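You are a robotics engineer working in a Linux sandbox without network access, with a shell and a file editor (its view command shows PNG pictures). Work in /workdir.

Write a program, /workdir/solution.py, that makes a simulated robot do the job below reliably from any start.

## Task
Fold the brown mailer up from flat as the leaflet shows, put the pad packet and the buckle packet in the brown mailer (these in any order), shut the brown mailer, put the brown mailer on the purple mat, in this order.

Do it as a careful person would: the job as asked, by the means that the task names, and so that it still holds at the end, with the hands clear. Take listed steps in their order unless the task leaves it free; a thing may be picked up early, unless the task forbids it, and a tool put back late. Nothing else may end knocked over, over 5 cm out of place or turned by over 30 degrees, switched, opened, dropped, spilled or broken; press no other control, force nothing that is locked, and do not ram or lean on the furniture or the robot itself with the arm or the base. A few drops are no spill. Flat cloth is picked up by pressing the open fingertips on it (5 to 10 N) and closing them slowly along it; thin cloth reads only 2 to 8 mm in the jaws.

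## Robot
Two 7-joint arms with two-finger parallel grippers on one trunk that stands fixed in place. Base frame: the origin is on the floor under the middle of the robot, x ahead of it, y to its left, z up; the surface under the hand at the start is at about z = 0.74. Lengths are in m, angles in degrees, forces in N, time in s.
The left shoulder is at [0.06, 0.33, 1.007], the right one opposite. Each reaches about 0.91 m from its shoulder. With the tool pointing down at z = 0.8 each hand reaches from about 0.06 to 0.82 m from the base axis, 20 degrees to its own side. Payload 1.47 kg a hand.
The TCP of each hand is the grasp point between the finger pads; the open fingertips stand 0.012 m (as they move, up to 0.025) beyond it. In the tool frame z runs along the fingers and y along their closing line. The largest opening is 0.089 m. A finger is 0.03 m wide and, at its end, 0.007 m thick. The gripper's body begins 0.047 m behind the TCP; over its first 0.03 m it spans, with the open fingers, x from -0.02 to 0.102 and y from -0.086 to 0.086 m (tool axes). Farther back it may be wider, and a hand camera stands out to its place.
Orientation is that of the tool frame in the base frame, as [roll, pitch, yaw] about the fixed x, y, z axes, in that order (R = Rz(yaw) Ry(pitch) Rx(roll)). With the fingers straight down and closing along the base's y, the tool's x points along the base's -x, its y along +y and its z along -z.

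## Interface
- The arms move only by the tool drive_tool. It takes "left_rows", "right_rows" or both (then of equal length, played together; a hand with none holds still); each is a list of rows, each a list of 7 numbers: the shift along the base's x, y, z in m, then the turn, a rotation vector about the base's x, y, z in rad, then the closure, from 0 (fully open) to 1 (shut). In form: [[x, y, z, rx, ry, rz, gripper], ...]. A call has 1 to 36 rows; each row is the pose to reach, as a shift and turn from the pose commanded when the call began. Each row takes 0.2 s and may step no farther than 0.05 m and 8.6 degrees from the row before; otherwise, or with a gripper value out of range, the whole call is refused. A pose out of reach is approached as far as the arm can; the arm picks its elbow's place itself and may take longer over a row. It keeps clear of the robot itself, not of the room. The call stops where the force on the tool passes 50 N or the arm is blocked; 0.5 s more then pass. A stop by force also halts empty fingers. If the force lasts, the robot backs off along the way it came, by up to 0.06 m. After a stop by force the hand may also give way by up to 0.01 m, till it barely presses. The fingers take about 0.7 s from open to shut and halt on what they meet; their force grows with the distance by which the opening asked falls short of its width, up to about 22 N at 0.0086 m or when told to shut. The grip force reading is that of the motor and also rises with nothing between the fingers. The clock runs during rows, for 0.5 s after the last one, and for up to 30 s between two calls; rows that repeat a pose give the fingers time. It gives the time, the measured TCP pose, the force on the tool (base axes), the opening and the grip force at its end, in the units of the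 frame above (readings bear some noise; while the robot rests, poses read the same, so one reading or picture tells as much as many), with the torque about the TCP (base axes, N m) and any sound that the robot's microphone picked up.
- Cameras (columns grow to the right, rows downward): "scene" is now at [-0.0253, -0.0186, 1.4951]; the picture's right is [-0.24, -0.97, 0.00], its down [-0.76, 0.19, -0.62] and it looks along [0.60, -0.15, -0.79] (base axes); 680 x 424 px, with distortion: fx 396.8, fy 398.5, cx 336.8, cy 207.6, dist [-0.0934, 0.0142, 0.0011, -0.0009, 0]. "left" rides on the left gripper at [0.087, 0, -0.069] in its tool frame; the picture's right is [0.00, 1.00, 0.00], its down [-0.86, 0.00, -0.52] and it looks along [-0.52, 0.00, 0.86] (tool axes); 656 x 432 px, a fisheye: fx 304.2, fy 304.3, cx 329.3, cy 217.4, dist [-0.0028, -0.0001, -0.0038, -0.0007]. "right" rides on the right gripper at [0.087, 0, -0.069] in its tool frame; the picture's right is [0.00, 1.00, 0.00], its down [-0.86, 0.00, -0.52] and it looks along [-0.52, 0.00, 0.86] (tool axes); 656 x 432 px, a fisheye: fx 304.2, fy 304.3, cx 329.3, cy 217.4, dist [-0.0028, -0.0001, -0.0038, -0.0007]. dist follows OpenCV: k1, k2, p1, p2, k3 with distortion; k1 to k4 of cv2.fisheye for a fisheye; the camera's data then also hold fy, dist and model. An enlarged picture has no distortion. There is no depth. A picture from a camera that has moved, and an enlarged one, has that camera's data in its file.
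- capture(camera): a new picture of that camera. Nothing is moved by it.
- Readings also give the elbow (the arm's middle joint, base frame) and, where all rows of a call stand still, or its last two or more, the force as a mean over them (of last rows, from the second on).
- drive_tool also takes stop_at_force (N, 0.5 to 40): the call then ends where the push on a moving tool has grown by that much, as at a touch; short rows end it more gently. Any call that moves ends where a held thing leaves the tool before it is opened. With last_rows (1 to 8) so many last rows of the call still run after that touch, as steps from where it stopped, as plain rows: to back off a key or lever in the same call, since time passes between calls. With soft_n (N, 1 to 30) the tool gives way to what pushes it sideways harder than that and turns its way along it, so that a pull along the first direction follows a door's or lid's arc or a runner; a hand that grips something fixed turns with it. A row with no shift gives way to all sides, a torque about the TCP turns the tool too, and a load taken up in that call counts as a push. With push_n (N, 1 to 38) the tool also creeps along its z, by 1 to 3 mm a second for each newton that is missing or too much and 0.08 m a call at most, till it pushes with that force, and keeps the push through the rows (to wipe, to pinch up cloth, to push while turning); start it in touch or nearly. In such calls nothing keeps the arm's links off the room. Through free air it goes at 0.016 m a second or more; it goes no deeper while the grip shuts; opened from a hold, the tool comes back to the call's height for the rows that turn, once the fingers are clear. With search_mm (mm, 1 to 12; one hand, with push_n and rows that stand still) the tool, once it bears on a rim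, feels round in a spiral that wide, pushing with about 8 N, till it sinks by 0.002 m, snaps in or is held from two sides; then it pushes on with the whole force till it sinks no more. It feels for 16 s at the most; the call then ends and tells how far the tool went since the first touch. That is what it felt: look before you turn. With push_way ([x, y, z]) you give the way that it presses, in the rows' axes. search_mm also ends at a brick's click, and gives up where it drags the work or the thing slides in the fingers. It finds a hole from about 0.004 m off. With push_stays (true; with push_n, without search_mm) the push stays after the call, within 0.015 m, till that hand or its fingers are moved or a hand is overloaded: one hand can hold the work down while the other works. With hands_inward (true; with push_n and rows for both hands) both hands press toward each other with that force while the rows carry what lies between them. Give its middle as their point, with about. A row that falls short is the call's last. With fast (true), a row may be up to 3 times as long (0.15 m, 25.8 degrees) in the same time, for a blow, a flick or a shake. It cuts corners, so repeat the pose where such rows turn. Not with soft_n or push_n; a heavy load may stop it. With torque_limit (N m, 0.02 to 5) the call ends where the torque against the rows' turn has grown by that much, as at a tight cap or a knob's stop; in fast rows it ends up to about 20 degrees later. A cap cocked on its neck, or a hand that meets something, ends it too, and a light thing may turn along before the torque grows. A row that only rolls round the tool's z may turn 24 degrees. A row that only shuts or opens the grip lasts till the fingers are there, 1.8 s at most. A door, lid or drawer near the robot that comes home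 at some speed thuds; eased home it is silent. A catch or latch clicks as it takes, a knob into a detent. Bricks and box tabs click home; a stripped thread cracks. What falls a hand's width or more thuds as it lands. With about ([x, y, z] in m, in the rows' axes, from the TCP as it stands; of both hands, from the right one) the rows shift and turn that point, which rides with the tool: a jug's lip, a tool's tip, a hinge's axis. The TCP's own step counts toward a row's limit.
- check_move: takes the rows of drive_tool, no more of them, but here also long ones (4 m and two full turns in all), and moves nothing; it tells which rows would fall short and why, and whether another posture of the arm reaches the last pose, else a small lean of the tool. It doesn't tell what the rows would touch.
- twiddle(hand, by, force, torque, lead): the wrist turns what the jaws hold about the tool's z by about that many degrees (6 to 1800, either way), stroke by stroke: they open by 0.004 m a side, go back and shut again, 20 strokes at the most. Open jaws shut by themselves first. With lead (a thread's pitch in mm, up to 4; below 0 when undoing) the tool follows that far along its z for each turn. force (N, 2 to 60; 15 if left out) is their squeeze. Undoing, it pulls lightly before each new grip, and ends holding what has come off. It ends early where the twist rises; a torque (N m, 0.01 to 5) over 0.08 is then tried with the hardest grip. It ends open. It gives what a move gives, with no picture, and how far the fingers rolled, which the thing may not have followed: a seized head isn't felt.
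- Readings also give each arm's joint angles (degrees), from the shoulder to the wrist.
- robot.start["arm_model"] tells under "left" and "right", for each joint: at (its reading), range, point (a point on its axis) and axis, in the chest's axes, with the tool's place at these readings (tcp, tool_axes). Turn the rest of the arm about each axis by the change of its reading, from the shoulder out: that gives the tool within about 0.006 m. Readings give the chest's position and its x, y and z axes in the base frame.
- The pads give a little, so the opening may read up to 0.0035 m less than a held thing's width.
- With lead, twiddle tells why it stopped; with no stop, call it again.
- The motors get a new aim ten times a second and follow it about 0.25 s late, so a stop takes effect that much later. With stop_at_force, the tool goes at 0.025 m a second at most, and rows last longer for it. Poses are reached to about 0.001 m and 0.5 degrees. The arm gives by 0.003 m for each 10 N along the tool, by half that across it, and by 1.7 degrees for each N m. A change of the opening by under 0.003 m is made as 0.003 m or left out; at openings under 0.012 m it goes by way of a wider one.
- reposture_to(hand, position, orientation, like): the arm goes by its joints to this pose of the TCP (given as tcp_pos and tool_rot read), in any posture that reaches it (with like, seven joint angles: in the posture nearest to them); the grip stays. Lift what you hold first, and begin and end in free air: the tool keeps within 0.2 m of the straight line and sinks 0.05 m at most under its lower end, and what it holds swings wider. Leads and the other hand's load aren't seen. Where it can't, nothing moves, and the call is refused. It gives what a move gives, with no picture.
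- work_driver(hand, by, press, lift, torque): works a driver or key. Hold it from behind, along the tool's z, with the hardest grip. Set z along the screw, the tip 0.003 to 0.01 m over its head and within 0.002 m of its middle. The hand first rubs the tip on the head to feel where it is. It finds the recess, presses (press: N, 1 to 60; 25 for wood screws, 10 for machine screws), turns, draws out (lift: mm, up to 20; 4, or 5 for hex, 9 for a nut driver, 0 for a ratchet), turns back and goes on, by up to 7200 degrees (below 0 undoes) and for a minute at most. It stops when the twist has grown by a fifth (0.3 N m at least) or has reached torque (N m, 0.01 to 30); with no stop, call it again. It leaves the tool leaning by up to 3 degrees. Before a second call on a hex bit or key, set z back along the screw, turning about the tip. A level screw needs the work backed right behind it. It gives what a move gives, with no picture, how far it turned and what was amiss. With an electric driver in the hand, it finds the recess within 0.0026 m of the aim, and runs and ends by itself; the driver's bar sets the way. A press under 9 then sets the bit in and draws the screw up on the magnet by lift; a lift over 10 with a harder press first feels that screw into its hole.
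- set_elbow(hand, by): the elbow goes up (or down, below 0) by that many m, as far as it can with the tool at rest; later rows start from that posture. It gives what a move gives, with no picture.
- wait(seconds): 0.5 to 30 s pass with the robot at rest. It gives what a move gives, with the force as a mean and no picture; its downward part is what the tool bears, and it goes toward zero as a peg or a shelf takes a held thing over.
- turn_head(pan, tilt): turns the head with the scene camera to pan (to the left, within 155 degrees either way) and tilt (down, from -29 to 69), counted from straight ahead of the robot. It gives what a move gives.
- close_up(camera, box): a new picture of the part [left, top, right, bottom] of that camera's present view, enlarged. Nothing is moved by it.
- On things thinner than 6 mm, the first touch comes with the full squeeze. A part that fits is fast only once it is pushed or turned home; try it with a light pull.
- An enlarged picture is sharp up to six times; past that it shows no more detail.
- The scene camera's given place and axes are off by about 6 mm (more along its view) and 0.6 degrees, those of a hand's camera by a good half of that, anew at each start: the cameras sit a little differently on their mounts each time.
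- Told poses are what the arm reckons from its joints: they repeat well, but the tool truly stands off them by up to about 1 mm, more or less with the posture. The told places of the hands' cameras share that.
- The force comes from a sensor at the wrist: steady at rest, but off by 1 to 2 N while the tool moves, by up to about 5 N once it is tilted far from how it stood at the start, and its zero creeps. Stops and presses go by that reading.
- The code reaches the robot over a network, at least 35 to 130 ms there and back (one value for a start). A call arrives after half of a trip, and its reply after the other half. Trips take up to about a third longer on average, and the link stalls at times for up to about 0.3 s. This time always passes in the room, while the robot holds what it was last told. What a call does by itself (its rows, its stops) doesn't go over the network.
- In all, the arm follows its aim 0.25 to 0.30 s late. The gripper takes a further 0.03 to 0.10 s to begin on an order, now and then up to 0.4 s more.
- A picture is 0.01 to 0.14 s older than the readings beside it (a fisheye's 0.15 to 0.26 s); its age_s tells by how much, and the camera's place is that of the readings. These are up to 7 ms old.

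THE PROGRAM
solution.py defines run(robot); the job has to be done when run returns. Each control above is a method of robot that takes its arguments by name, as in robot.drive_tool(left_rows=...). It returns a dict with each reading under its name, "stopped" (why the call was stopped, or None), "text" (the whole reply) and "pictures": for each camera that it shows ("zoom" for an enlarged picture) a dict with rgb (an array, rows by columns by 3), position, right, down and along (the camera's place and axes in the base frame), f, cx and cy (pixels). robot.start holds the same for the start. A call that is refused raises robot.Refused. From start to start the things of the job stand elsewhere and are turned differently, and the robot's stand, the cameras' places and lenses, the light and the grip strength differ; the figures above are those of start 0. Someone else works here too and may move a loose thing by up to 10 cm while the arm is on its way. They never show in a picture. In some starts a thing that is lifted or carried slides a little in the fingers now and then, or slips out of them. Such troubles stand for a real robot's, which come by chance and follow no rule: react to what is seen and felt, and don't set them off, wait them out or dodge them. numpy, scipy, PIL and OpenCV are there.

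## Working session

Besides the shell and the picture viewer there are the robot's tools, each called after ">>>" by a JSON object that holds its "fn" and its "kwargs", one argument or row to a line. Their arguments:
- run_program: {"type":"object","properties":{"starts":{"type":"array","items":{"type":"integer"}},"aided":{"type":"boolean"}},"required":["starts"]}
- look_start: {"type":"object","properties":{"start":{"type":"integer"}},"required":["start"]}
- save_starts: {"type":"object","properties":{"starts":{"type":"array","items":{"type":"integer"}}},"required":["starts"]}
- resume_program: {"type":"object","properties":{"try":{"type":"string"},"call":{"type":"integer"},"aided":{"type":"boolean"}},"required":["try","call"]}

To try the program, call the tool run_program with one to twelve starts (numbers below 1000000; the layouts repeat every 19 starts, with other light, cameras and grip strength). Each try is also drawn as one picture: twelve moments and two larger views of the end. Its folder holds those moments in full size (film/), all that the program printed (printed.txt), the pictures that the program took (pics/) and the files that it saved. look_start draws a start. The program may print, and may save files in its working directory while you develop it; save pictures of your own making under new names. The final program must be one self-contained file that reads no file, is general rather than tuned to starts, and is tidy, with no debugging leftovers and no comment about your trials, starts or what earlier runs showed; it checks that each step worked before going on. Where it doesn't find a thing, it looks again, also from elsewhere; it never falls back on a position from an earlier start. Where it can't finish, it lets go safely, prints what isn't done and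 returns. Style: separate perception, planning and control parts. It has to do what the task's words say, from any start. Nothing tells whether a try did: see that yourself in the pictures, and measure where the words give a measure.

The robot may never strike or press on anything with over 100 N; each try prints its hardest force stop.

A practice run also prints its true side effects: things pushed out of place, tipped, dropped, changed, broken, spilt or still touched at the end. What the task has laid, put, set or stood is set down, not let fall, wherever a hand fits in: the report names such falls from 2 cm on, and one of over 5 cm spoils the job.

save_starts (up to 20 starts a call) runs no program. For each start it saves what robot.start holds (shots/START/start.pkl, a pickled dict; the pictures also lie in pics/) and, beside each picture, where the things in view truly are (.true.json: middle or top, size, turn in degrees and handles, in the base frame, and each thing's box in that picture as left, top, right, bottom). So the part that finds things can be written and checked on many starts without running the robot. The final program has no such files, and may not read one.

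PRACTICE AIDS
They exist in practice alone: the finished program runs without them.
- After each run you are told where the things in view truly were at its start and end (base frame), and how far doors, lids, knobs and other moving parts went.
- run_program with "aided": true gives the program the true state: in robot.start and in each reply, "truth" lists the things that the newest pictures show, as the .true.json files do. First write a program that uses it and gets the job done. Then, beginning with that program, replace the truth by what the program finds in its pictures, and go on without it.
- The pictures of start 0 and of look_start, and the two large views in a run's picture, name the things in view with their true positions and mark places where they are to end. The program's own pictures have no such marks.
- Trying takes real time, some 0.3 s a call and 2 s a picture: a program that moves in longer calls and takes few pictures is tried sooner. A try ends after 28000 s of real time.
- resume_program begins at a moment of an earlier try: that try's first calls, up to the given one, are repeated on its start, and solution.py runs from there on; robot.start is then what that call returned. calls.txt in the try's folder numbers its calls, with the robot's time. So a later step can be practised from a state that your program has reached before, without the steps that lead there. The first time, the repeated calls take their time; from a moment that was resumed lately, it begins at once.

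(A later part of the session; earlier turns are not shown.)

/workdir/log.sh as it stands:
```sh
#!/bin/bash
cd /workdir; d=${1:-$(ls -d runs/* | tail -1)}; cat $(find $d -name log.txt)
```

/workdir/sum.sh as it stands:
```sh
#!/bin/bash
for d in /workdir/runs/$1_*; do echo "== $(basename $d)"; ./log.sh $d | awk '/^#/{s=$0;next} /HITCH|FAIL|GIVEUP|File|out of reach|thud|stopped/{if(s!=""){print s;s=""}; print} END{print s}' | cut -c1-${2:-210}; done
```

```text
truly, at the end (base frame, m): brown mailer middle [0.573, -0.398, 0.743], turned -89.0 degrees; pad packet middle [0.576, -0.372, 0.753], turned -179.0 degrees; brown mailer front wall middle [0.521, -0.399, 0.772], turned to 89.3 degrees (shut 90.0, open 0.0); brown mailer tuck flap middle [0.524, -0.399, 0.771], turned to 88.3 degrees (shut 90.0, open 0.0); brown mailer lid middle [0.573, -0.398, 0.798], turned to 91.2 degrees (shut 90.0, open 0.0); brown mailer right wall top middle [0.574, -0.483, 0.8], turned to 92.2 degrees (shut 90.0, open 0.0); brown mailer right front ear middle [0.545, -0.484, 0.771], turned to 89.5 degrees (shut 90.0, open 0.0); brown mailer left wall top middle [0.571, -0.313, 0.8], turned to 92.6 degrees (shut 90.0, open 0.0); brown mailer right lid wing middle [0.575, -0.475, 0.778], turned to 88.9 degrees (shut 90.0, open 0.0); brown mailer left front ear middle [0.542, -0.314, 0.771], turned to 89.7 degrees (shut 90.0, open 0.0); brown mailer right inner wall middle [0.574, -0.48, 0.773], turned to 87.1 degrees (shut 90.0, open 0.0); brown mailer right outer wall middle [0.574, -0.487, 0.772], turned to 89.5 degrees (shut 90.0, open 0.0); brown mailer left lid wing middle [0.572, -0.321, 0.778], turned to 88.9 degrees (shut 90.0, open 0.0); brown mailer left inner wall middle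 [0.571, -0.317, 0.773], turned to 86.6 degrees (shut 90.0, open 0.0); brown mailer left outer wall middle [0.571, -0.31, 0.772], turned to 89.5 degrees (shut 90.0, open 0.0); brown mailer back wall middle [0.624, -0.397, 0.772], turned to 91.1 degrees (shut 90.0, open 0.0)
truly, parts that move: brown mailer right front ear turns from 90 (shut) to 0 (open) degrees: -0 at the start, -69.4 to 159.8 on the way, 89.5 at the end; brown mailer right outer wall turns from 90 (shut) to 0 (open) degrees: -0 at the start, -0 to 90.4 on the way, 89.5 at the end; brown mailer right wall top turns from 90 (shut) to 0 (open) degrees: -0 at the start, -0 to 94.6 on the way, 92.2 at the end; brown mailer right inner wall turns from 90 (shut) to 0 (open) degrees: -0 at the start, -0 to 108.9 on the way, 87.1 at the end; brown mailer front wall turns from 90 (shut) to 0 (open) degrees: 0 at the start, -0.1 to 158.3 on the way, 89.3 at the end; brown mailer right back ear turns from 90 (shut) to 0 (open) degrees: 0 at the start, -66.8 to 154.8 on the way, 89.5 at the end; brown mailer back wall turns from 90 (shut) to 0 (open) degrees: -0 at the start, -0 to 159.7 on the way, 91.1 at the end; brown mailer left front ear turns from 90 (shut) to 0 (open) degrees: -0 at the start, -69.4 to 163.1 on the way, 89.7 at the end

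start 119: the program ran to its end; ended at 820 s after 403 calls; force stops 0; side effects: none; picture: runs/075_start119/film.png
truly, at the start (base frame, m): brown mailer middle [0.467, -0.047, 0.741], turned -136.0 degrees; pad packet middle [0.531, 0.221, 0.748], turned -171.0 degrees; brown mailer inside top [0.47, -0.05, 0.743], turned -136.0 degrees; buckle packet middle [0.381, 0.162, 0.748], turned -89.0 degrees; purple mat top [0.52, -0.4, 0.742], turned -90.0 degrees; brown mailer right lid wing middle [0.507, -0.229, 0.741], turned to 0.0 degrees (shut 90.0, open 0.0); brown mailer lid middle [0.577, -0.161, 0.741], turned to -0.0 degrees (shut 90.0, open 0.0); brown mailer tuck flap middle [0.629, -0.215, 0.741], turned to -0.0 degrees (shut 90.0, open 0.0); brown mailer right back ear middle [0.444, -0.178, 0.741], turned to 0.0 degrees (shut 90.0, open 0.0); brown mailer back wall middle [0.523, -0.104, 0.741], turned to -0.0 degrees (shut 90.0, open 0.0); brown mailer left lid wing middle [0.648, -0.094, 0.741], turned to 0.0 degrees (shut 90.0, open 0.0); brown mailer right outer wall middle [0.383, -0.128, 0.741], turned to -0.0 degrees (shut 90.0, open 0.0); brown mailer right wall top middle [0.36, -0.15, 0.741], turned to -0.0 degrees (shut 90.0, open 0.0); brown mailer left front ear middle [0.49, 0.084, 0.741], turned to -0.0 degrees (shut 90.0, open 0.0); brown mailer right inner wall middle [0.337, -0.171, 0.741], turned to -0.0 degrees (shut 90.0, open 0.0); brown mailer left back ear middle [0.599, -0.029, 0.741], turned to 0.0 degrees (shut 90.0, open 0.0)
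truly, at the end (base frame, m): brown mailer middle [0.522, -0.4, 0.743], turned -89.0 degrees; pad packet middle [0.526, -0.375, 0.753], turned 0.0 degrees; brown mailer front wall middle [0.47, -0.401, 0.772], turned to 89.3 degrees (shut 90.0, open 0.0); brown mailer tuck flap middle [0.473, -0.4, 0.771], turned to 88.3 degrees (shut 90.0, open 0.0); brown mailer lid middle [0.523, -0.4, 0.798], turned to 91.2 degrees (shut 90.0, open 0.0); brown mailer right wall top middle [0.523, -0.485, 0.8], turned to 92.3 degrees (shut 90.0, open 0.0); brown mailer right front ear middle [0.494, -0.485, 0.771], turned to 89.4 degrees (shut 90.0, open 0.0); brown mailer right lid wing middle [0.524, -0.477, 0.778], turned to 88.9 degrees (shut 90.0, open 0.0); brown mailer left wall top middle [0.521, -0.315, 0.8], turned to 92.6 degrees (shut 90.0, open 0.0); brown mailer right inner wall middle [0.523, -0.481, 0.773], turned to 87.0 degrees (shut 90.0, open 0.0); brown mailer right outer wall middle [0.523, -0.489, 0.772], turned to 89.5 degrees (shut 90.0, open 0.0); brown mailer left front ear middle [0.492, -0.315, 0.771], turned to 89.7 degrees (shut 90.0, open 0.0); brown mailer left lid wing middle [0.522, -0.323, 0.778], turned to 89.5 degrees (shut 90.0, open 0.0); brown mailer left inner wall middle [0.521, -0.319, 0.773], turned to 86.7 degrees (shut 90.0, open 0.0); brown mailer left outer wall middle [0.521, -0.311, 0.772], turned to 89.5 degrees (shut 90.0, open 0.0); brown mailer back wall middle [0.573, -0.399, 0.772], turned to 91.1 degrees (shut 90.0, open 0.0)
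truly, parts that move: brown mailer right lid wing turns from 90 (shut) to 0 (open) degrees: 0 at the start, -9.5 to 152.2 on the way, 88.9 at the end; brown mailer lid turns from 90 (shut) to 0 (open) degrees: -0 at the start, -14.3 to 91.3 on the way, 91.2 at the end; brown mailer tuck flap turns from 90 (shut) to 0 (open) degrees: -0 at the start, -0.1 to 125.4 on the way, 88.3 at the end; brown mailer right back ear turns from 90 (shut) to 0 (open) degrees: 0 at the start, -71.4 to 153.1 on the way, 89.5 at the end; brown mailer back wall turns from 90 (shut) to 0 (open) degrees: -0 at the start, -0 to 160.8 on the way, 91.1 at the end; brown mailer left lid wing turns from 90 (shut) to 0 (open) degrees: 0 at the start, 0 to 155 on the way, 89.5 at the end; brown mailer right outer wall turns from 90 (shut) to 0 (open) degrees: -0 at the start, -0 to 90.4 on the way, 89.5 at the end; brown mailer right wall top turns from 90 (shut) to 0 (open) degrees: -0 at the start, -0 to 94.1 on the way, 92.3 at the end

start 120: the program ran to its end; ended at 802 s after 396 calls; force stops 0; side effects: none; picture: runs/075_start120/film.png
truly, at the start (base frame, m): brown mailer middle [0.514, 0.032, 0.741], turned -69.0 degrees; pad packet middle [0.437, 0.315, 0.748], turned -147.0 degrees; brown mailer inside top [0.518, 0.033, 0.743], turned -69.0 degrees; buckle packet middle [0.588, 0.303, 0.748], turned -27.0 degrees; purple mat top [0.57, -0.35, 0.742], turned -90.0 degrees; brown mailer right front ear middle [0.479, -0.096, 0.741], turned to -0.0 degrees (shut 90.0, open 0.0); brown mailer right outer wall middle [0.556, -0.077, 0.741], turned to -0.0 degrees (shut 90.0, open 0.0); brown mailer right wall top middle [0.567, -0.107, 0.741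], turned to -0.0 degrees (shut 90.0, open 0.0); brown mailer right inner wall middle [0.578, -0.136, 0.741], turned to -0.0 degrees (shut 90.0, open 0.0); brown mailer front wall middle [0.44, 0.004, 0.741], turned to 0.0 degrees (shut 90.0, open 0.0); brown mailer right back ear middle [0.626, -0.04, 0.741], turned to 0.0 degrees (shut 90.0, open 0.0); brown mailer left inner wall middle [0.45, 0.2, 0.741], turned to -0.0 degrees (shut 90.0, open 0.0); brown mailer left wall top middle [0.461, 0.171, 0.741], turned to -0.0 degrees (shut 90.0, open 0.0); brown mailer left outer wall middle [0.473, 0.141, 0.741], turned to -0.0 degrees (shut 90.0, open 0.0); brown mailer left front ear middle [0.403, 0.104, 0.741], turned to -0.0 degrees (shut 90.0, open 0.0); brown mailer back wall middle [0.589, 0.061, 0.741], turned to -0.0 degrees (shut 90.0, open 0.0)
truly, at the end (base frame, m): brown mailer middle [0.572, -0.351, 0.743], turned -90.0 degrees; pad packet middle [0.575, -0.324, 0.753], turned -1.0 degrees; brown mailer inside top [0.576, -0.351, 0.745], turned -90.0 degrees; purple mat top [0.57, -0.35, 0.742], turned -90.0 degrees; brown mailer front wall middle [0.52, -0.351, 0.772], turned to 89.3 degrees (shut 90.0, open 0.0); brown mailer tuck flap middle [0.523, -0.351, 0.771], turned to 88.4 degrees (shut 90.0, open 0.0); brown mailer right wall top middle [0.572, -0.436, 0.8], turned to 92.7 degrees (shut 90.0, open 0.0); brown mailer right front ear middle [0.543, -0.436, 0.771], turned to 89.4 degrees (shut 90.0, open 0.0); brown mailer lid middle [0.572, -0.351, 0.798], turned to 91.2 degrees (shut 90.0, open 0.0); brown mailer right lid wing middle [0.573, -0.428, 0.778], turned to 89.1 degrees (shut 90.0, open 0.0); brown mailer right inner wall middle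 [0.572, -0.432, 0.773], turned to 86.6 degrees (shut 90.0, open 0.0); brown mailer right outer wall middle [0.572, -0.439, 0.772], turned to 89.5 degrees (shut 90.0, open 0.0); brown mailer left wall top middle [0.571, -0.266, 0.8], turned to 93.0 degrees (shut 90.0, open 0.0); brown mailer left front ear middle [0.542, -0.266, 0.771], turned to 89.8 degrees (shut 90.0, open 0.0); brown mailer left lid wing middle [0.572, -0.273, 0.778], turned to 88.9 degrees (shut 90.0, open 0.0); brown mailer left inner wall middle [0.571, -0.269, 0.772], turned to 86.3 degrees (shut 90.0, open 0.0)
truly, parts that move: brown mailer right front ear turns from 90 (shut) to 0 (open) degrees: -0 at the start, -62.4 to 159.8 on the way, 89.4 at the end; brown mailer right outer wall turns from 90 (shut) to 0 (open) degrees: -0 at the start, -0 to 90.4 on the way, 89.5 at the end; brown mailer right wall top turns from 90 (shut) to 0 (open) degrees: -0 at the start, -0 to 94.6 on the way, 92.7 at the end; brown mailer right inner wall turns from 90 (shut) to 0 (open) degrees: -0 at the start, -0 to 109.6 on the way, 86.6 at the end; brown mailer front wall turns from 90 (shut) to 0 (open) degrees: 0 at the start, -0.1 to 156.1 on the way, 89.3 at the end; brown mailer right back ear turns from 90 (shut) to 0 (open) degrees: 0 at the start, -71.7 to 155.2 on the way, 89.5 at the end; brown mailer left inner wall turns from 90 (shut) to 0 (open) degrees: -0 at the start, -0 to 109.1 on the way, 86.3 at the end; brown mailer left wall top turns from 90 (shut) to 0 (open) degrees: -0 at the start, -0.6 to 94.9 on the way, 93 at the end

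start 121: the program ran to its end; ended at 708 s after 359 calls; force stops 0; side effects: none; picture: runs/075_start121/film.png
truly, at the start (base frame, m): brown mailer middle [0.567, -0.083, 0.741], turned -63.0 degrees; pad packet middle [0.835, 0.209, 0.748], turned -152.0 degrees; brown mailer inside top [0.571, -0.081, 0.743], turned -63.0 degrees; buckle packet middle [0.601, 0.33, 0.748], turned -140.0 degrees; purple mat top [0.62, -0.45, 0.742], turned -90.0 degrees; lamp box middle [0.51, 0.671, 0.761], turned -3.0 degrees; brown mailer right front ear middle [0.546, -0.214, 0.741], turned to -0.0 degrees (shut 90.0, open 0.0); pad box middle [0.51, 0.759, 0.756], turned -2.0 degrees; brown mailer right wall top middle [0.635, -0.215, 0.741], turned to -0.0 degrees (shut 90.0, open 0.0); brown mailer right outer wall middle [0.62, -0.187, 0.741], turned to -0.0 degrees (shut 90.0, open 0.0); brown mailer right inner wall middle [0.649, -0.243, 0.741], turned to -0.0 degrees (shut 90.0, open 0.0); brown mailer front wall middle [0.496, -0.119, 0.741], turned to 0.0 degrees (shut 90.0, open 0.0); header sign middle [0.69, 0.695, 0.785], turned 0.0 degrees; brown mailer right back ear middle [0.686, -0.143, 0.741], turned to 0.0 degrees (shut 90.0, open 0.0); brown mailer left front ear middle [0.448, -0.023, 0.741], turned to -0.0 degrees (shut 90.0, open 0.0); brown mailer back wall middle [0.638, -0.046, 0.741], turned to -0.0 degrees (shut 90.0, open 0.0)
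truly, at the end (base frame, m): 
truly, parts that move: brown mailer right front ear turns from 90 (shut) to 0 (open) degrees: -0 at the start, -67.7 to 161.2 on the way, 89.4 at the end; brown mailer right wall top turns from 90 (shut) to 0 (open) degrees: -0 at the start, -0 to 94.3 on the way, 94.3 at the end; brown mailer right outer wall turns from 90 (shut) to 0 (open) degrees: -0 at the start, -0 to 90.4 on the way, 89.5 at the end; brown mailer right inner wall turns from 90 (shut) to 0 (open) degrees: -0 at the start, -0 to 109.4 on the way, 85 at the end; brown mailer front wall turns from 90 (shut) to 0 (open) degrees: 0 at the start, -0.1 to 157.7 on the way, 90.6 at the end; brown mailer right back ear turns from 90 (shut) to 0 (open) degrees: 0 at the start, -70.4 to 152.9 on the way, 89.5 at the end; brown mailer left front ear turns from 90 (shut) to 0 (open) degrees: -0 at the start, -67.7 to 163 on the way, 89.5 at the end; brown mailer back wall turns from 90 (shut) to 0 (open) degrees: -0 at the start, -0 to 160.6 on the way, 90.7 at the end

start 122: the program ran to its end; ended at 858 s after 417 calls; force stops 0; side effects: none; picture: runs/075_start122/film.png
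truly, at the start (base frame, m): brown mailer middle [0.43, -0.156, 0.742], turned -60.0 degrees; pad packet middle [0.345, 0.15, 0.748], turned 4.0 degrees; brown mailer inside top [0.434, -0.154, 0.743], turned -60.0 degrees; buckle packet middle [0.55, 0.197, 0.748], turned -36.0 degrees; purple mat top [0.47, -0.45, 0.742], turned -90.0 degrees; brown mailer right front ear middle [0.416, -0.288, 0.742], turned to -0.0 degrees (shut 90.0, open 0.0); brown mailer front wall middle [0.361, -0.196, 0.742], turned to -0.0 degrees (shut 90.0, open 0.0); brown mailer left inner wall middle [0.34, 0.0, 0.742], turned to 0.0 degrees (shut 90.0, open 0.0); brown mailer right outer wall middle [0.489, -0.257, 0.742], turned to 1.1 degrees (shut 90.0, open 0.0); brown mailer left wall top middle [0.355, -0.027, 0.742], turned to 0.0 degrees (shut 90.0, open 0.0); brown mailer right wall top middle [0.505, -0.285, 0.743], turned to 0.0 degrees (shut 90.0, open 0.0); brown mailer left back ear middle [0.444, -0.024, 0.742], turned to 0.0 degrees (shut 90.0, open 0.0); brown mailer right inner wall middle [0.52, -0.311, 0.743], turned to 0.0 degrees (shut 90.0, open 0.0); brown mailer left outer wall middle [0.371, -0.055, 0.742], turned to 0.0 degrees (shut 90.0, open 0.0); brown mailer left lid wing middle [0.518, 0.008, 0.742], turned to 0.0 degrees (shut 90.0, open 0.0); brown mailer left front ear middle [0.308, -0.102, 0.742], turned to 0.0 degrees (shut 90.0, open 0.0)
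truly, at the end (base frame, m): brown mailer middle [0.471, -0.449, 0.743], turned -89.0 degrees; pad packet middle [0.473, -0.422, 0.753], turned -179.0 degrees; brown mailer lid middle [0.471, -0.449, 0.798], turned to 91.2 degrees (shut 90.0, open 0.0); brown mailer front wall middle [0.419, -0.45, 0.772], turned to 89.3 degrees (shut 90.0, open 0.0); brown mailer left wall top middle [0.47, -0.364, 0.8], turned to 92.7 degrees (shut 90.0, open 0.0); brown mailer tuck flap middle [0.422, -0.45, 0.771], turned to 88.4 degrees (shut 90.0, open 0.0); brown mailer left front ear middle [0.44, -0.365, 0.771], turned to 89.8 degrees (shut 90.0, open 0.0); brown mailer right wall top middle [0.472, -0.535, 0.8], turned to 92.6 degrees (shut 90.0, open 0.0); brown mailer left lid wing middle [0.471, -0.372, 0.778], turned to 88.9 degrees (shut 90.0, open 0.0); brown mailer left inner wall middle [0.47, -0.368, 0.773], turned to 86.6 degrees (shut 90.0, open 0.0); brown mailer left outer wall middle [0.47, -0.361, 0.772], turned to 89.5 degrees (shut 90.0, open 0.0); brown mailer right front ear middle [0.443, -0.535, 0.771], turned to 89.6 degrees (shut 90.0, open 0.0); brown mailer right lid wing middle [0.473, -0.527, 0.778], turned to 88.9 degrees (shut 90.0, open 0.0); brown mailer right inner wall middle [0.472, -0.531, 0.773], turned to 86.7 degrees (shut 90.0, open 0.0); brown mailer right outer wall middle [0.472, -0.538, 0.772], turned to 89.5 degrees (shut 90.0, open 0.0); brown mailer back wall middle [0.522, -0.449, 0.772], turned to 91.1 degrees (shut 90.0, open 0.0)
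truly, parts that move: brown mailer right front ear turns from 90 (shut) to 0 (open) degrees: -0 at the start, -69.9 to 161.4 on the way, 89.6 at the end; brown mailer front wall turns from 90 (shut) to 0 (open) degrees: -0 at the start, -0 to 158.4 on the way, 89.3 at the end; brown mailer left inner wall turns from 90 (shut) to 0 (open) degrees: 0 at the start, 0 to 109.9 on the way, 86.6 at the end; brown mailer right outer wall turns from 90 (shut) to 0 (open) degrees: 1.1 at the start, -0 to 90.4 on the way, 89.5 at the end; brown mailer left wall top turns from 90 (shut) to 0 (open) degrees: 0 at the start, -0.6 to 94.4 on the way, 92.7 at the end; brown mailer right wall top turns from 90 (shut) to 0 (open) degrees: 0 at the start, 0 to 94.8 on the way, 92.6 at the end; brown mailer left back ear turns from 90 (shut) to 0 (open) degrees: 0 at the start, -72.6 to 159.2 on the way, 89.5 at the end; brown mailer right inner wall turns from 90 (shut) to 0 (open) degrees: 0 at the start, 0 to 109.9 on the way, 86.7 at the end

start 123: the program ran to its end; ended at 864 s after 393 calls; force stops 0; side effects: none; picture: runs/075_start123/film.png
truly, at the start (base frame, m): brown mailer middle [0.458, -0.076, 0.741], turned -19.0 degrees; pad packet middle [0.355, 0.307, 0.748], turned 22.0 degrees; brown mailer inside top [0.46, -0.072, 0.743], turned -19.0 degrees; buckle packet middle [0.64, 0.28, 0.748], turned 134.0 degrees; purple mat top [0.47, -0.35, 0.742], turned -90.0 degrees; brown mailer front wall middle [0.432, -0.151, 0.741], turned to 0.0 degrees (shut 90.0, open 0.0); brown mailer left lid wing middle [0.418, 0.106, 0.741], turned to 0.0 degrees (shut 90.0, open 0.0); brown mailer right front ear middle [0.534, -0.186, 0.741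], turned to -0.0 degrees (shut 90.0, open 0.0); brown mailer left front ear middle [0.331, -0.115, 0.741], turned to -0.0 degrees (shut 90.0, open 0.0); brown mailer tuck flap middle [0.535, 0.144, 0.741], turned to -0.0 degrees (shut 90.0, open 0.0); brown mailer lid middle [0.51, 0.074, 0.741], turned to -0.0 degrees (shut 90.0, open 0.0); brown mailer right outer wall middle [0.569, -0.115, 0.741], turned to -0.0 degrees (shut 90.0, open 0.0); brown mailer left outer wall middle [0.348, -0.038, 0.741], turned to -0.0 degrees (shut 90.0, open 0.0); brown mailer left back ear middle [0.383, 0.034, 0.741], turned to 0.0 degrees (shut 90.0, open 0.0); brown mailer right wall top middle [0.599, -0.125, 0.741], turned to -0.0 degrees (shut 90.0, open 0.0); brown mailer left wall top middle [0.318, -0.027, 0.741], turned to -0.0 degrees (shut 90.0, open 0.0)
truly, at the end (base frame, m): brown mailer middle [0.47, -0.35, 0.743], turned -90.0 degrees; pad packet middle [0.474, -0.323, 0.753], turned -180.0 degrees; brown mailer right wall top middle [0.471, -0.435, 0.8], turned to 92.4 degrees (shut 90.0, open 0.0); brown mailer right front ear middle [0.441, -0.435, 0.771], turned to 89.5 degrees (shut 90.0, open 0.0); brown mailer lid middle [0.471, -0.35, 0.798], turned to 91.2 degrees (shut 90.0, open 0.0); brown mailer front wall middle [0.419, -0.35, 0.772], turned to 89.3 degrees (shut 90.0, open 0.0); brown mailer tuck flap middle [0.422, -0.35, 0.771], turned to 88.3 degrees (shut 90.0, open 0.0); brown mailer right lid wing middle [0.472, -0.427, 0.778], turned to 88.9 degrees (shut 90.0, open 0.0); brown mailer right inner wall middle [0.471, -0.431, 0.773], turned to 86.8 degrees (shut 90.0, open 0.0); brown mailer right outer wall middle [0.471, -0.438, 0.772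], turned to 89.5 degrees (shut 90.0, open 0.0); brown mailer left wall top middle [0.47, -0.265, 0.8], turned to 92.4 degrees (shut 90.0, open 0.0); brown mailer back wall middle [0.521, -0.35, 0.772], turned to 91.1 degrees (shut 90.0, open 0.0); brown mailer left front ear middle [0.441, -0.265, 0.771], turned to 89.6 degrees (shut 90.0, open 0.0); brown mailer left lid wing middle [0.471, -0.273, 0.778], turned to 88.9 degrees (shut 90.0, open 0.0); brown mailer left inner wall middle [0.47, -0.269, 0.773], turned to 86.8 degrees (shut 90.0, open 0.0); brown mailer left outer wall middle [0.47, -0.261, 0.772], turned to 89.5 degrees (shut 90.0, open 0.0)
truly, parts that move: brown mailer front wall turns from 90 (shut) to 0 (open) degrees: 0 at the start, 0 to 155 on the way, 89.3 at the end; brown mailer left lid wing turns from 90 (shut) to 0 (open) degrees: 0 at the start, 0 to 152.3 on the way, 88.9 at the end; brown mailer right front ear turns from 90 (shut) to 0 (open) degrees: -0 at the start, -58.9 to 161.1 on the way, 89.5 at the end; brown mailer left front ear turns from 90 (shut) to 0 (open) degrees: -0 at the start, -58.9 to 161.4 on the way, 89.6 at the end; brown mailer tuck flap turns from 90 (shut) to 0 (open) degrees: -0 at the start, -0.9 to 124.1 on the way, 88.3 at the end; brown mailer lid turns from 90 (shut) to 0 (open) degrees: -0 at the start, -14.4 to 91.3 on the way, 91.2 at the end; brown mailer right outer wall turns from 90 (shut) to 0 (open) degrees: -0 at the start, -0 to 90.4 on the way, 89.5 at the end; brown mailer left outer wall turns from 90 (shut) to 0 (open) degrees: -0 at the start, -0.8 to 90.5 on the way, 89.5 at the end

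start 129: the program ran to its end; ended at 1024 s after 498 calls; force stops 1, the hardest at 50 N; side effects: none; picture: runs/075_start129/film.png
truly, at the start (base frame, m): brown mailer middle [0.533, -0.028, 0.741], turned -179.0 degrees; pad packet middle [0.62, 0.221, 0.748], turned -102.0 degrees; brown mailer inside top [0.533, -0.032, 0.743], turned -179.0 degrees; buckle packet middle [0.448, 0.176, 0.748], turned -33.0 degrees; purple mat top [0.52, -0.4, 0.742], turned -90.0 degrees; brown mailer front wall middle [0.531, 0.052, 0.741], turned to 0.0 degrees (shut 90.0, open 0.0); brown mailer right front ear middle [0.423, 0.048, 0.741], turned to -0.0 degrees (shut 90.0, open 0.0); brown mailer right lid wing middle [0.439, -0.189, 0.741], turned to 0.0 degrees (shut 90.0, open 0.0); brown mailer right back ear middle [0.427, -0.109, 0.741], turned to 0.0 degrees (shut 90.0, open 0.0); brown mailer left front ear middle [0.638, 0.053, 0.741], turned to -0.0 degrees (shut 90.0, open 0.0); brown mailer lid middle [0.537, -0.186, 0.741], turned to -0.0 degrees (shut 90.0, open 0.0); brown mailer tuck flap middle [0.539, -0.261, 0.741], turned to -0.0 degrees (shut 90.0, open 0.0); brown mailer back wall middle [0.535, -0.108, 0.741], turned to -0.0 degrees (shut 90.0, open 0.0); brown mailer right outer wall middle [0.416, -0.031, 0.741], turned to -0.0 degrees (shut 90.0, open 0.0); brown mailer right wall top middle [0.384, -0.032, 0.741], turned to -0.0 degrees (shut 90.0, open 0.0); brown mailer right inner wall middle [0.353, -0.033, 0.741], turned to -0.0 degrees (shut 90.0, open 0.0)
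truly, at the end (base frame, m): brown mailer middle [0.518, -0.4, 0.743], turned -90.0 degrees; pad packet middle [0.521, -0.372, 0.753], turned 180.0 degrees; brown mailer front wall middle [0.466, -0.4, 0.772], turned to 89.3 degrees (shut 90.0, open 0.0); brown mailer tuck flap middle [0.47, -0.4, 0.771], turned to 88.3 degrees (shut 90.0, open 0.0); brown mailer lid middle [0.519, -0.4, 0.798], turned to 91.2 degrees (shut 90.0, open 0.0); brown mailer right wall top middle [0.519, -0.485, 0.8], turned to 92.6 degrees (shut 90.0, open 0.0); brown mailer right lid wing middle [0.52, -0.477, 0.778], turned to 88.9 degrees (shut 90.0, open 0.0); brown mailer left wall top middle [0.518, -0.315, 0.8], turned to 92.5 degrees (shut 90.0, open 0.0); brown mailer right inner wall middle [0.519, -0.481, 0.773], turned to 86.7 degrees (shut 90.0, open 0.0); brown mailer right outer wall middle [0.519, -0.488, 0.772], turned to 89.5 degrees (shut 90.0, open 0.0); brown mailer left front ear middle [0.489, -0.315, 0.771], turned to 89.7 degrees (shut 90.0, open 0.0); brown mailer left lid wing middle [0.519, -0.323, 0.778], turned to 88.9 degrees (shut 90.0, open 0.0); brown mailer left inner wall middle [0.518, -0.319, 0.773], turned to 86.8 degrees (shut 90.0, open 0.0); brown mailer left outer wall middle [0.518, -0.311, 0.772], turned to 89.5 degrees (shut 90.0, open 0.0); brown mailer back wall middle [0.569, -0.4, 0.772], turned to 91.1 degrees (shut 90.0, open 0.0); lamp box middle [0.41, 0.721, 0.761], turned -3.0 degrees
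truly, parts that move: brown mailer front wall turns from 90 (shut) to 0 (open) degrees: 0 at the start, 0 to 152.6 on the way, 89.3 at the end; brown mailer right front ear turns from 90 (shut) to 0 (open) degrees: -0 at the start, -50.7 to 160.2 on the way, 89.5 at the end; brown mailer right lid wing turns from 90 (shut) to 0 (open) degrees: 0 at the start, -11.3 to 154.2 on the way, 88.9 at the end; brown mailer right back ear turns from 90 (shut) to 0 (open) degrees: 0 at the start, -69.1 to 156.3 on the way, 89.4 at the end; brown mailer left front ear turns from 90 (shut) to 0 (open) degrees: -0 at the start, -50.7 to 162.6 on the way, 89.7 at the end; brown mailer lid turns from 90 (shut) to 0 (open) degrees: -0 at the start, -11.7 to 91.3 on the way, 91.2 at the end; brown mailer tuck flap turns from 90 (shut) to 0 (open) degrees: -0 at the start, -0 to 125.7 on the way, 88.3 at the end; brown mailer back wall turns from 90 (shut) to 0 (open) degrees: -0 at the start, -0 to 160.2 on the way, 91.1 at the end
```

```bash
cd /workdir && ./sum.sh 075 170 | head -100; ls runs/075_start121; cat runs/075_start121/printed.txt | tail -30
```

```text
== 075_start112
#279 t=583 real=1174 put the buckle packet in
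  #286 HITCH the buckle packet is not where it was
#408 t=847 real=1665 END
== 075_start114
#387 t=857 real=1673 shut the lid
  #397 ['lower_lid', 'shut'] ['stopped in row 23 (left hand): the held thing left the tool; the commanded pose is now the measured one']
#429 t=942 real=1803 END
== 075_start115
#276 t=575 real=1153 put the buckle packet in
  #290 HITCH the buckle packet has to be taken in another way
#410 t=846 real=1642 END
== 075_start116
#273 t=583 real=1173 put the buckle packet in
  #286 HITCH the buckle packet has to be taken in another way
#408 t=853 real=1655 END
== 075_start117
#393 t=805 real=1570 END
== 075_start118
#286 t=596 real=1204 put the buckle packet in
  #299 HITCH the buckle packet has to be taken in another way
#419 t=849 real=1678 END
== 075_start119
#403 t=819 real=1580 END
== 075_start120
#396 t=801 real=1582 END
== 075_start121
#275 t=590 real=1191 put the pad packet in
  #287 HITCH the pad packet has to be taken in another way
  #303 ['pack'] ['stopped in row 13 (left hand): the held thing left the tool; the commanded pose is now the measured one']
  #303 HITCH the load slipped from the fingers
  #314 HITCH the pad packet is not where it was
  #332 HITCH the pad packet is not in sight
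  #349 HITCH the pad packet is not where it was
  #354 TRACK FAIL 0.561 err -1.7,-13.0,-0.2
  #355 HITCH the mailer is not where it was
  #355 HITCH the arm finds no way to its next pose
GIVEUP the arm finds no way to its next pose

== 075_start122
#417 t=858 real=1720 END
== 075_start123
#393 t=863 real=1680 END
== 075_start129
#22 t=38 real=65 lay the blank out
  #52 ['lay_out'] ['stopped in row 13 (right hand): the force on the tool passed its limit at 50 N (the readings are from after the stop); the commanded pose is now the m
  #52 HITCH stopped in row 13 (right hand): the force on the tool passed its limit at 50 N (the readings are from after the stop); the commanded pose is now the measured 
#88 t=180 real=336 fold the front wall up
  #105 HITCH the pad lost the flap's edge
  #130 HITCH the pad lost the flap's edge
#172 t=361 real=673 fold the back wall up
  #192 HITCH the pad lost the flap's edge
#498 t=1024 real=1975 END
004_scene.pkl
005_scene.pkl
009_left.pkl
010_right.pkl
013_left.pkl
014_right.pkl
019_zoom.pkl
022_scene.pkl
023_scene.pkl
027_scene.pkl
036_scene.pkl
037_scene.pkl
041_left.pkl
042_right.pkl
045_left.pkl
046_right.pkl
051_zoom.pkl
053_zoom.pkl
058_zoom.pkl
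072_zoom.pkl
083_zoom.pkl
084_zoom.pkl
086_zoom.pkl
091_zoom.pkl
108_zoom.pkl
125_zoom.pkl
126_zoom.pkl
128_zoom.pkl
134_zoom.pkl
144_zoom.pkl
145_zoom.pkl
146_zoom.pkl
170_zoom.pkl
180_zoom.pkl
181_zoom.pkl
182_zoom.pkl
205_zoom.pkl
206_zoom.pkl
211_zoom.pkl
212_zoom.pkl
213_zoom.pkl
224_zoom.pkl
225_zoom.pkl
236_zoom.pkl
245_zoom.pkl
246_zoom.pkl
257_zoom.pkl
259_zoom.pkl
260_scene.pkl
261_zoom.pkl
264_left.pkl
268_zoom.pkl
275_zoom.pkl
276_zoom.pkl
277_scene.pkl
278_zoom.pkl
281_left.pkl
292_zoom.pkl
293_scene.pkl
294_zoom.pkl
297_left.pkl
301_zoom.pkl
309_zoom.pkl
310_scene.pkl
311_zoom.pkl
314_left.pkl
319_zoom.pkl
320_scene.pkl
321_zoom.pkl
323_scene.pkl
324_zoom.pkl
326_scene.pkl
327_zoom.pkl
329_scene.pkl
330_zoom.pkl
332_scene.pkl
334_zoom.pkl
344_zoom.pkl
345_scene.pkl
346_zoom.pkl
349_left.pkl
354_zoom.pkl
355_scene.pkl
calls.txt
film
film.png
log.txt
moves.txt
pics
printed.txt
solution.py
states.txt
```

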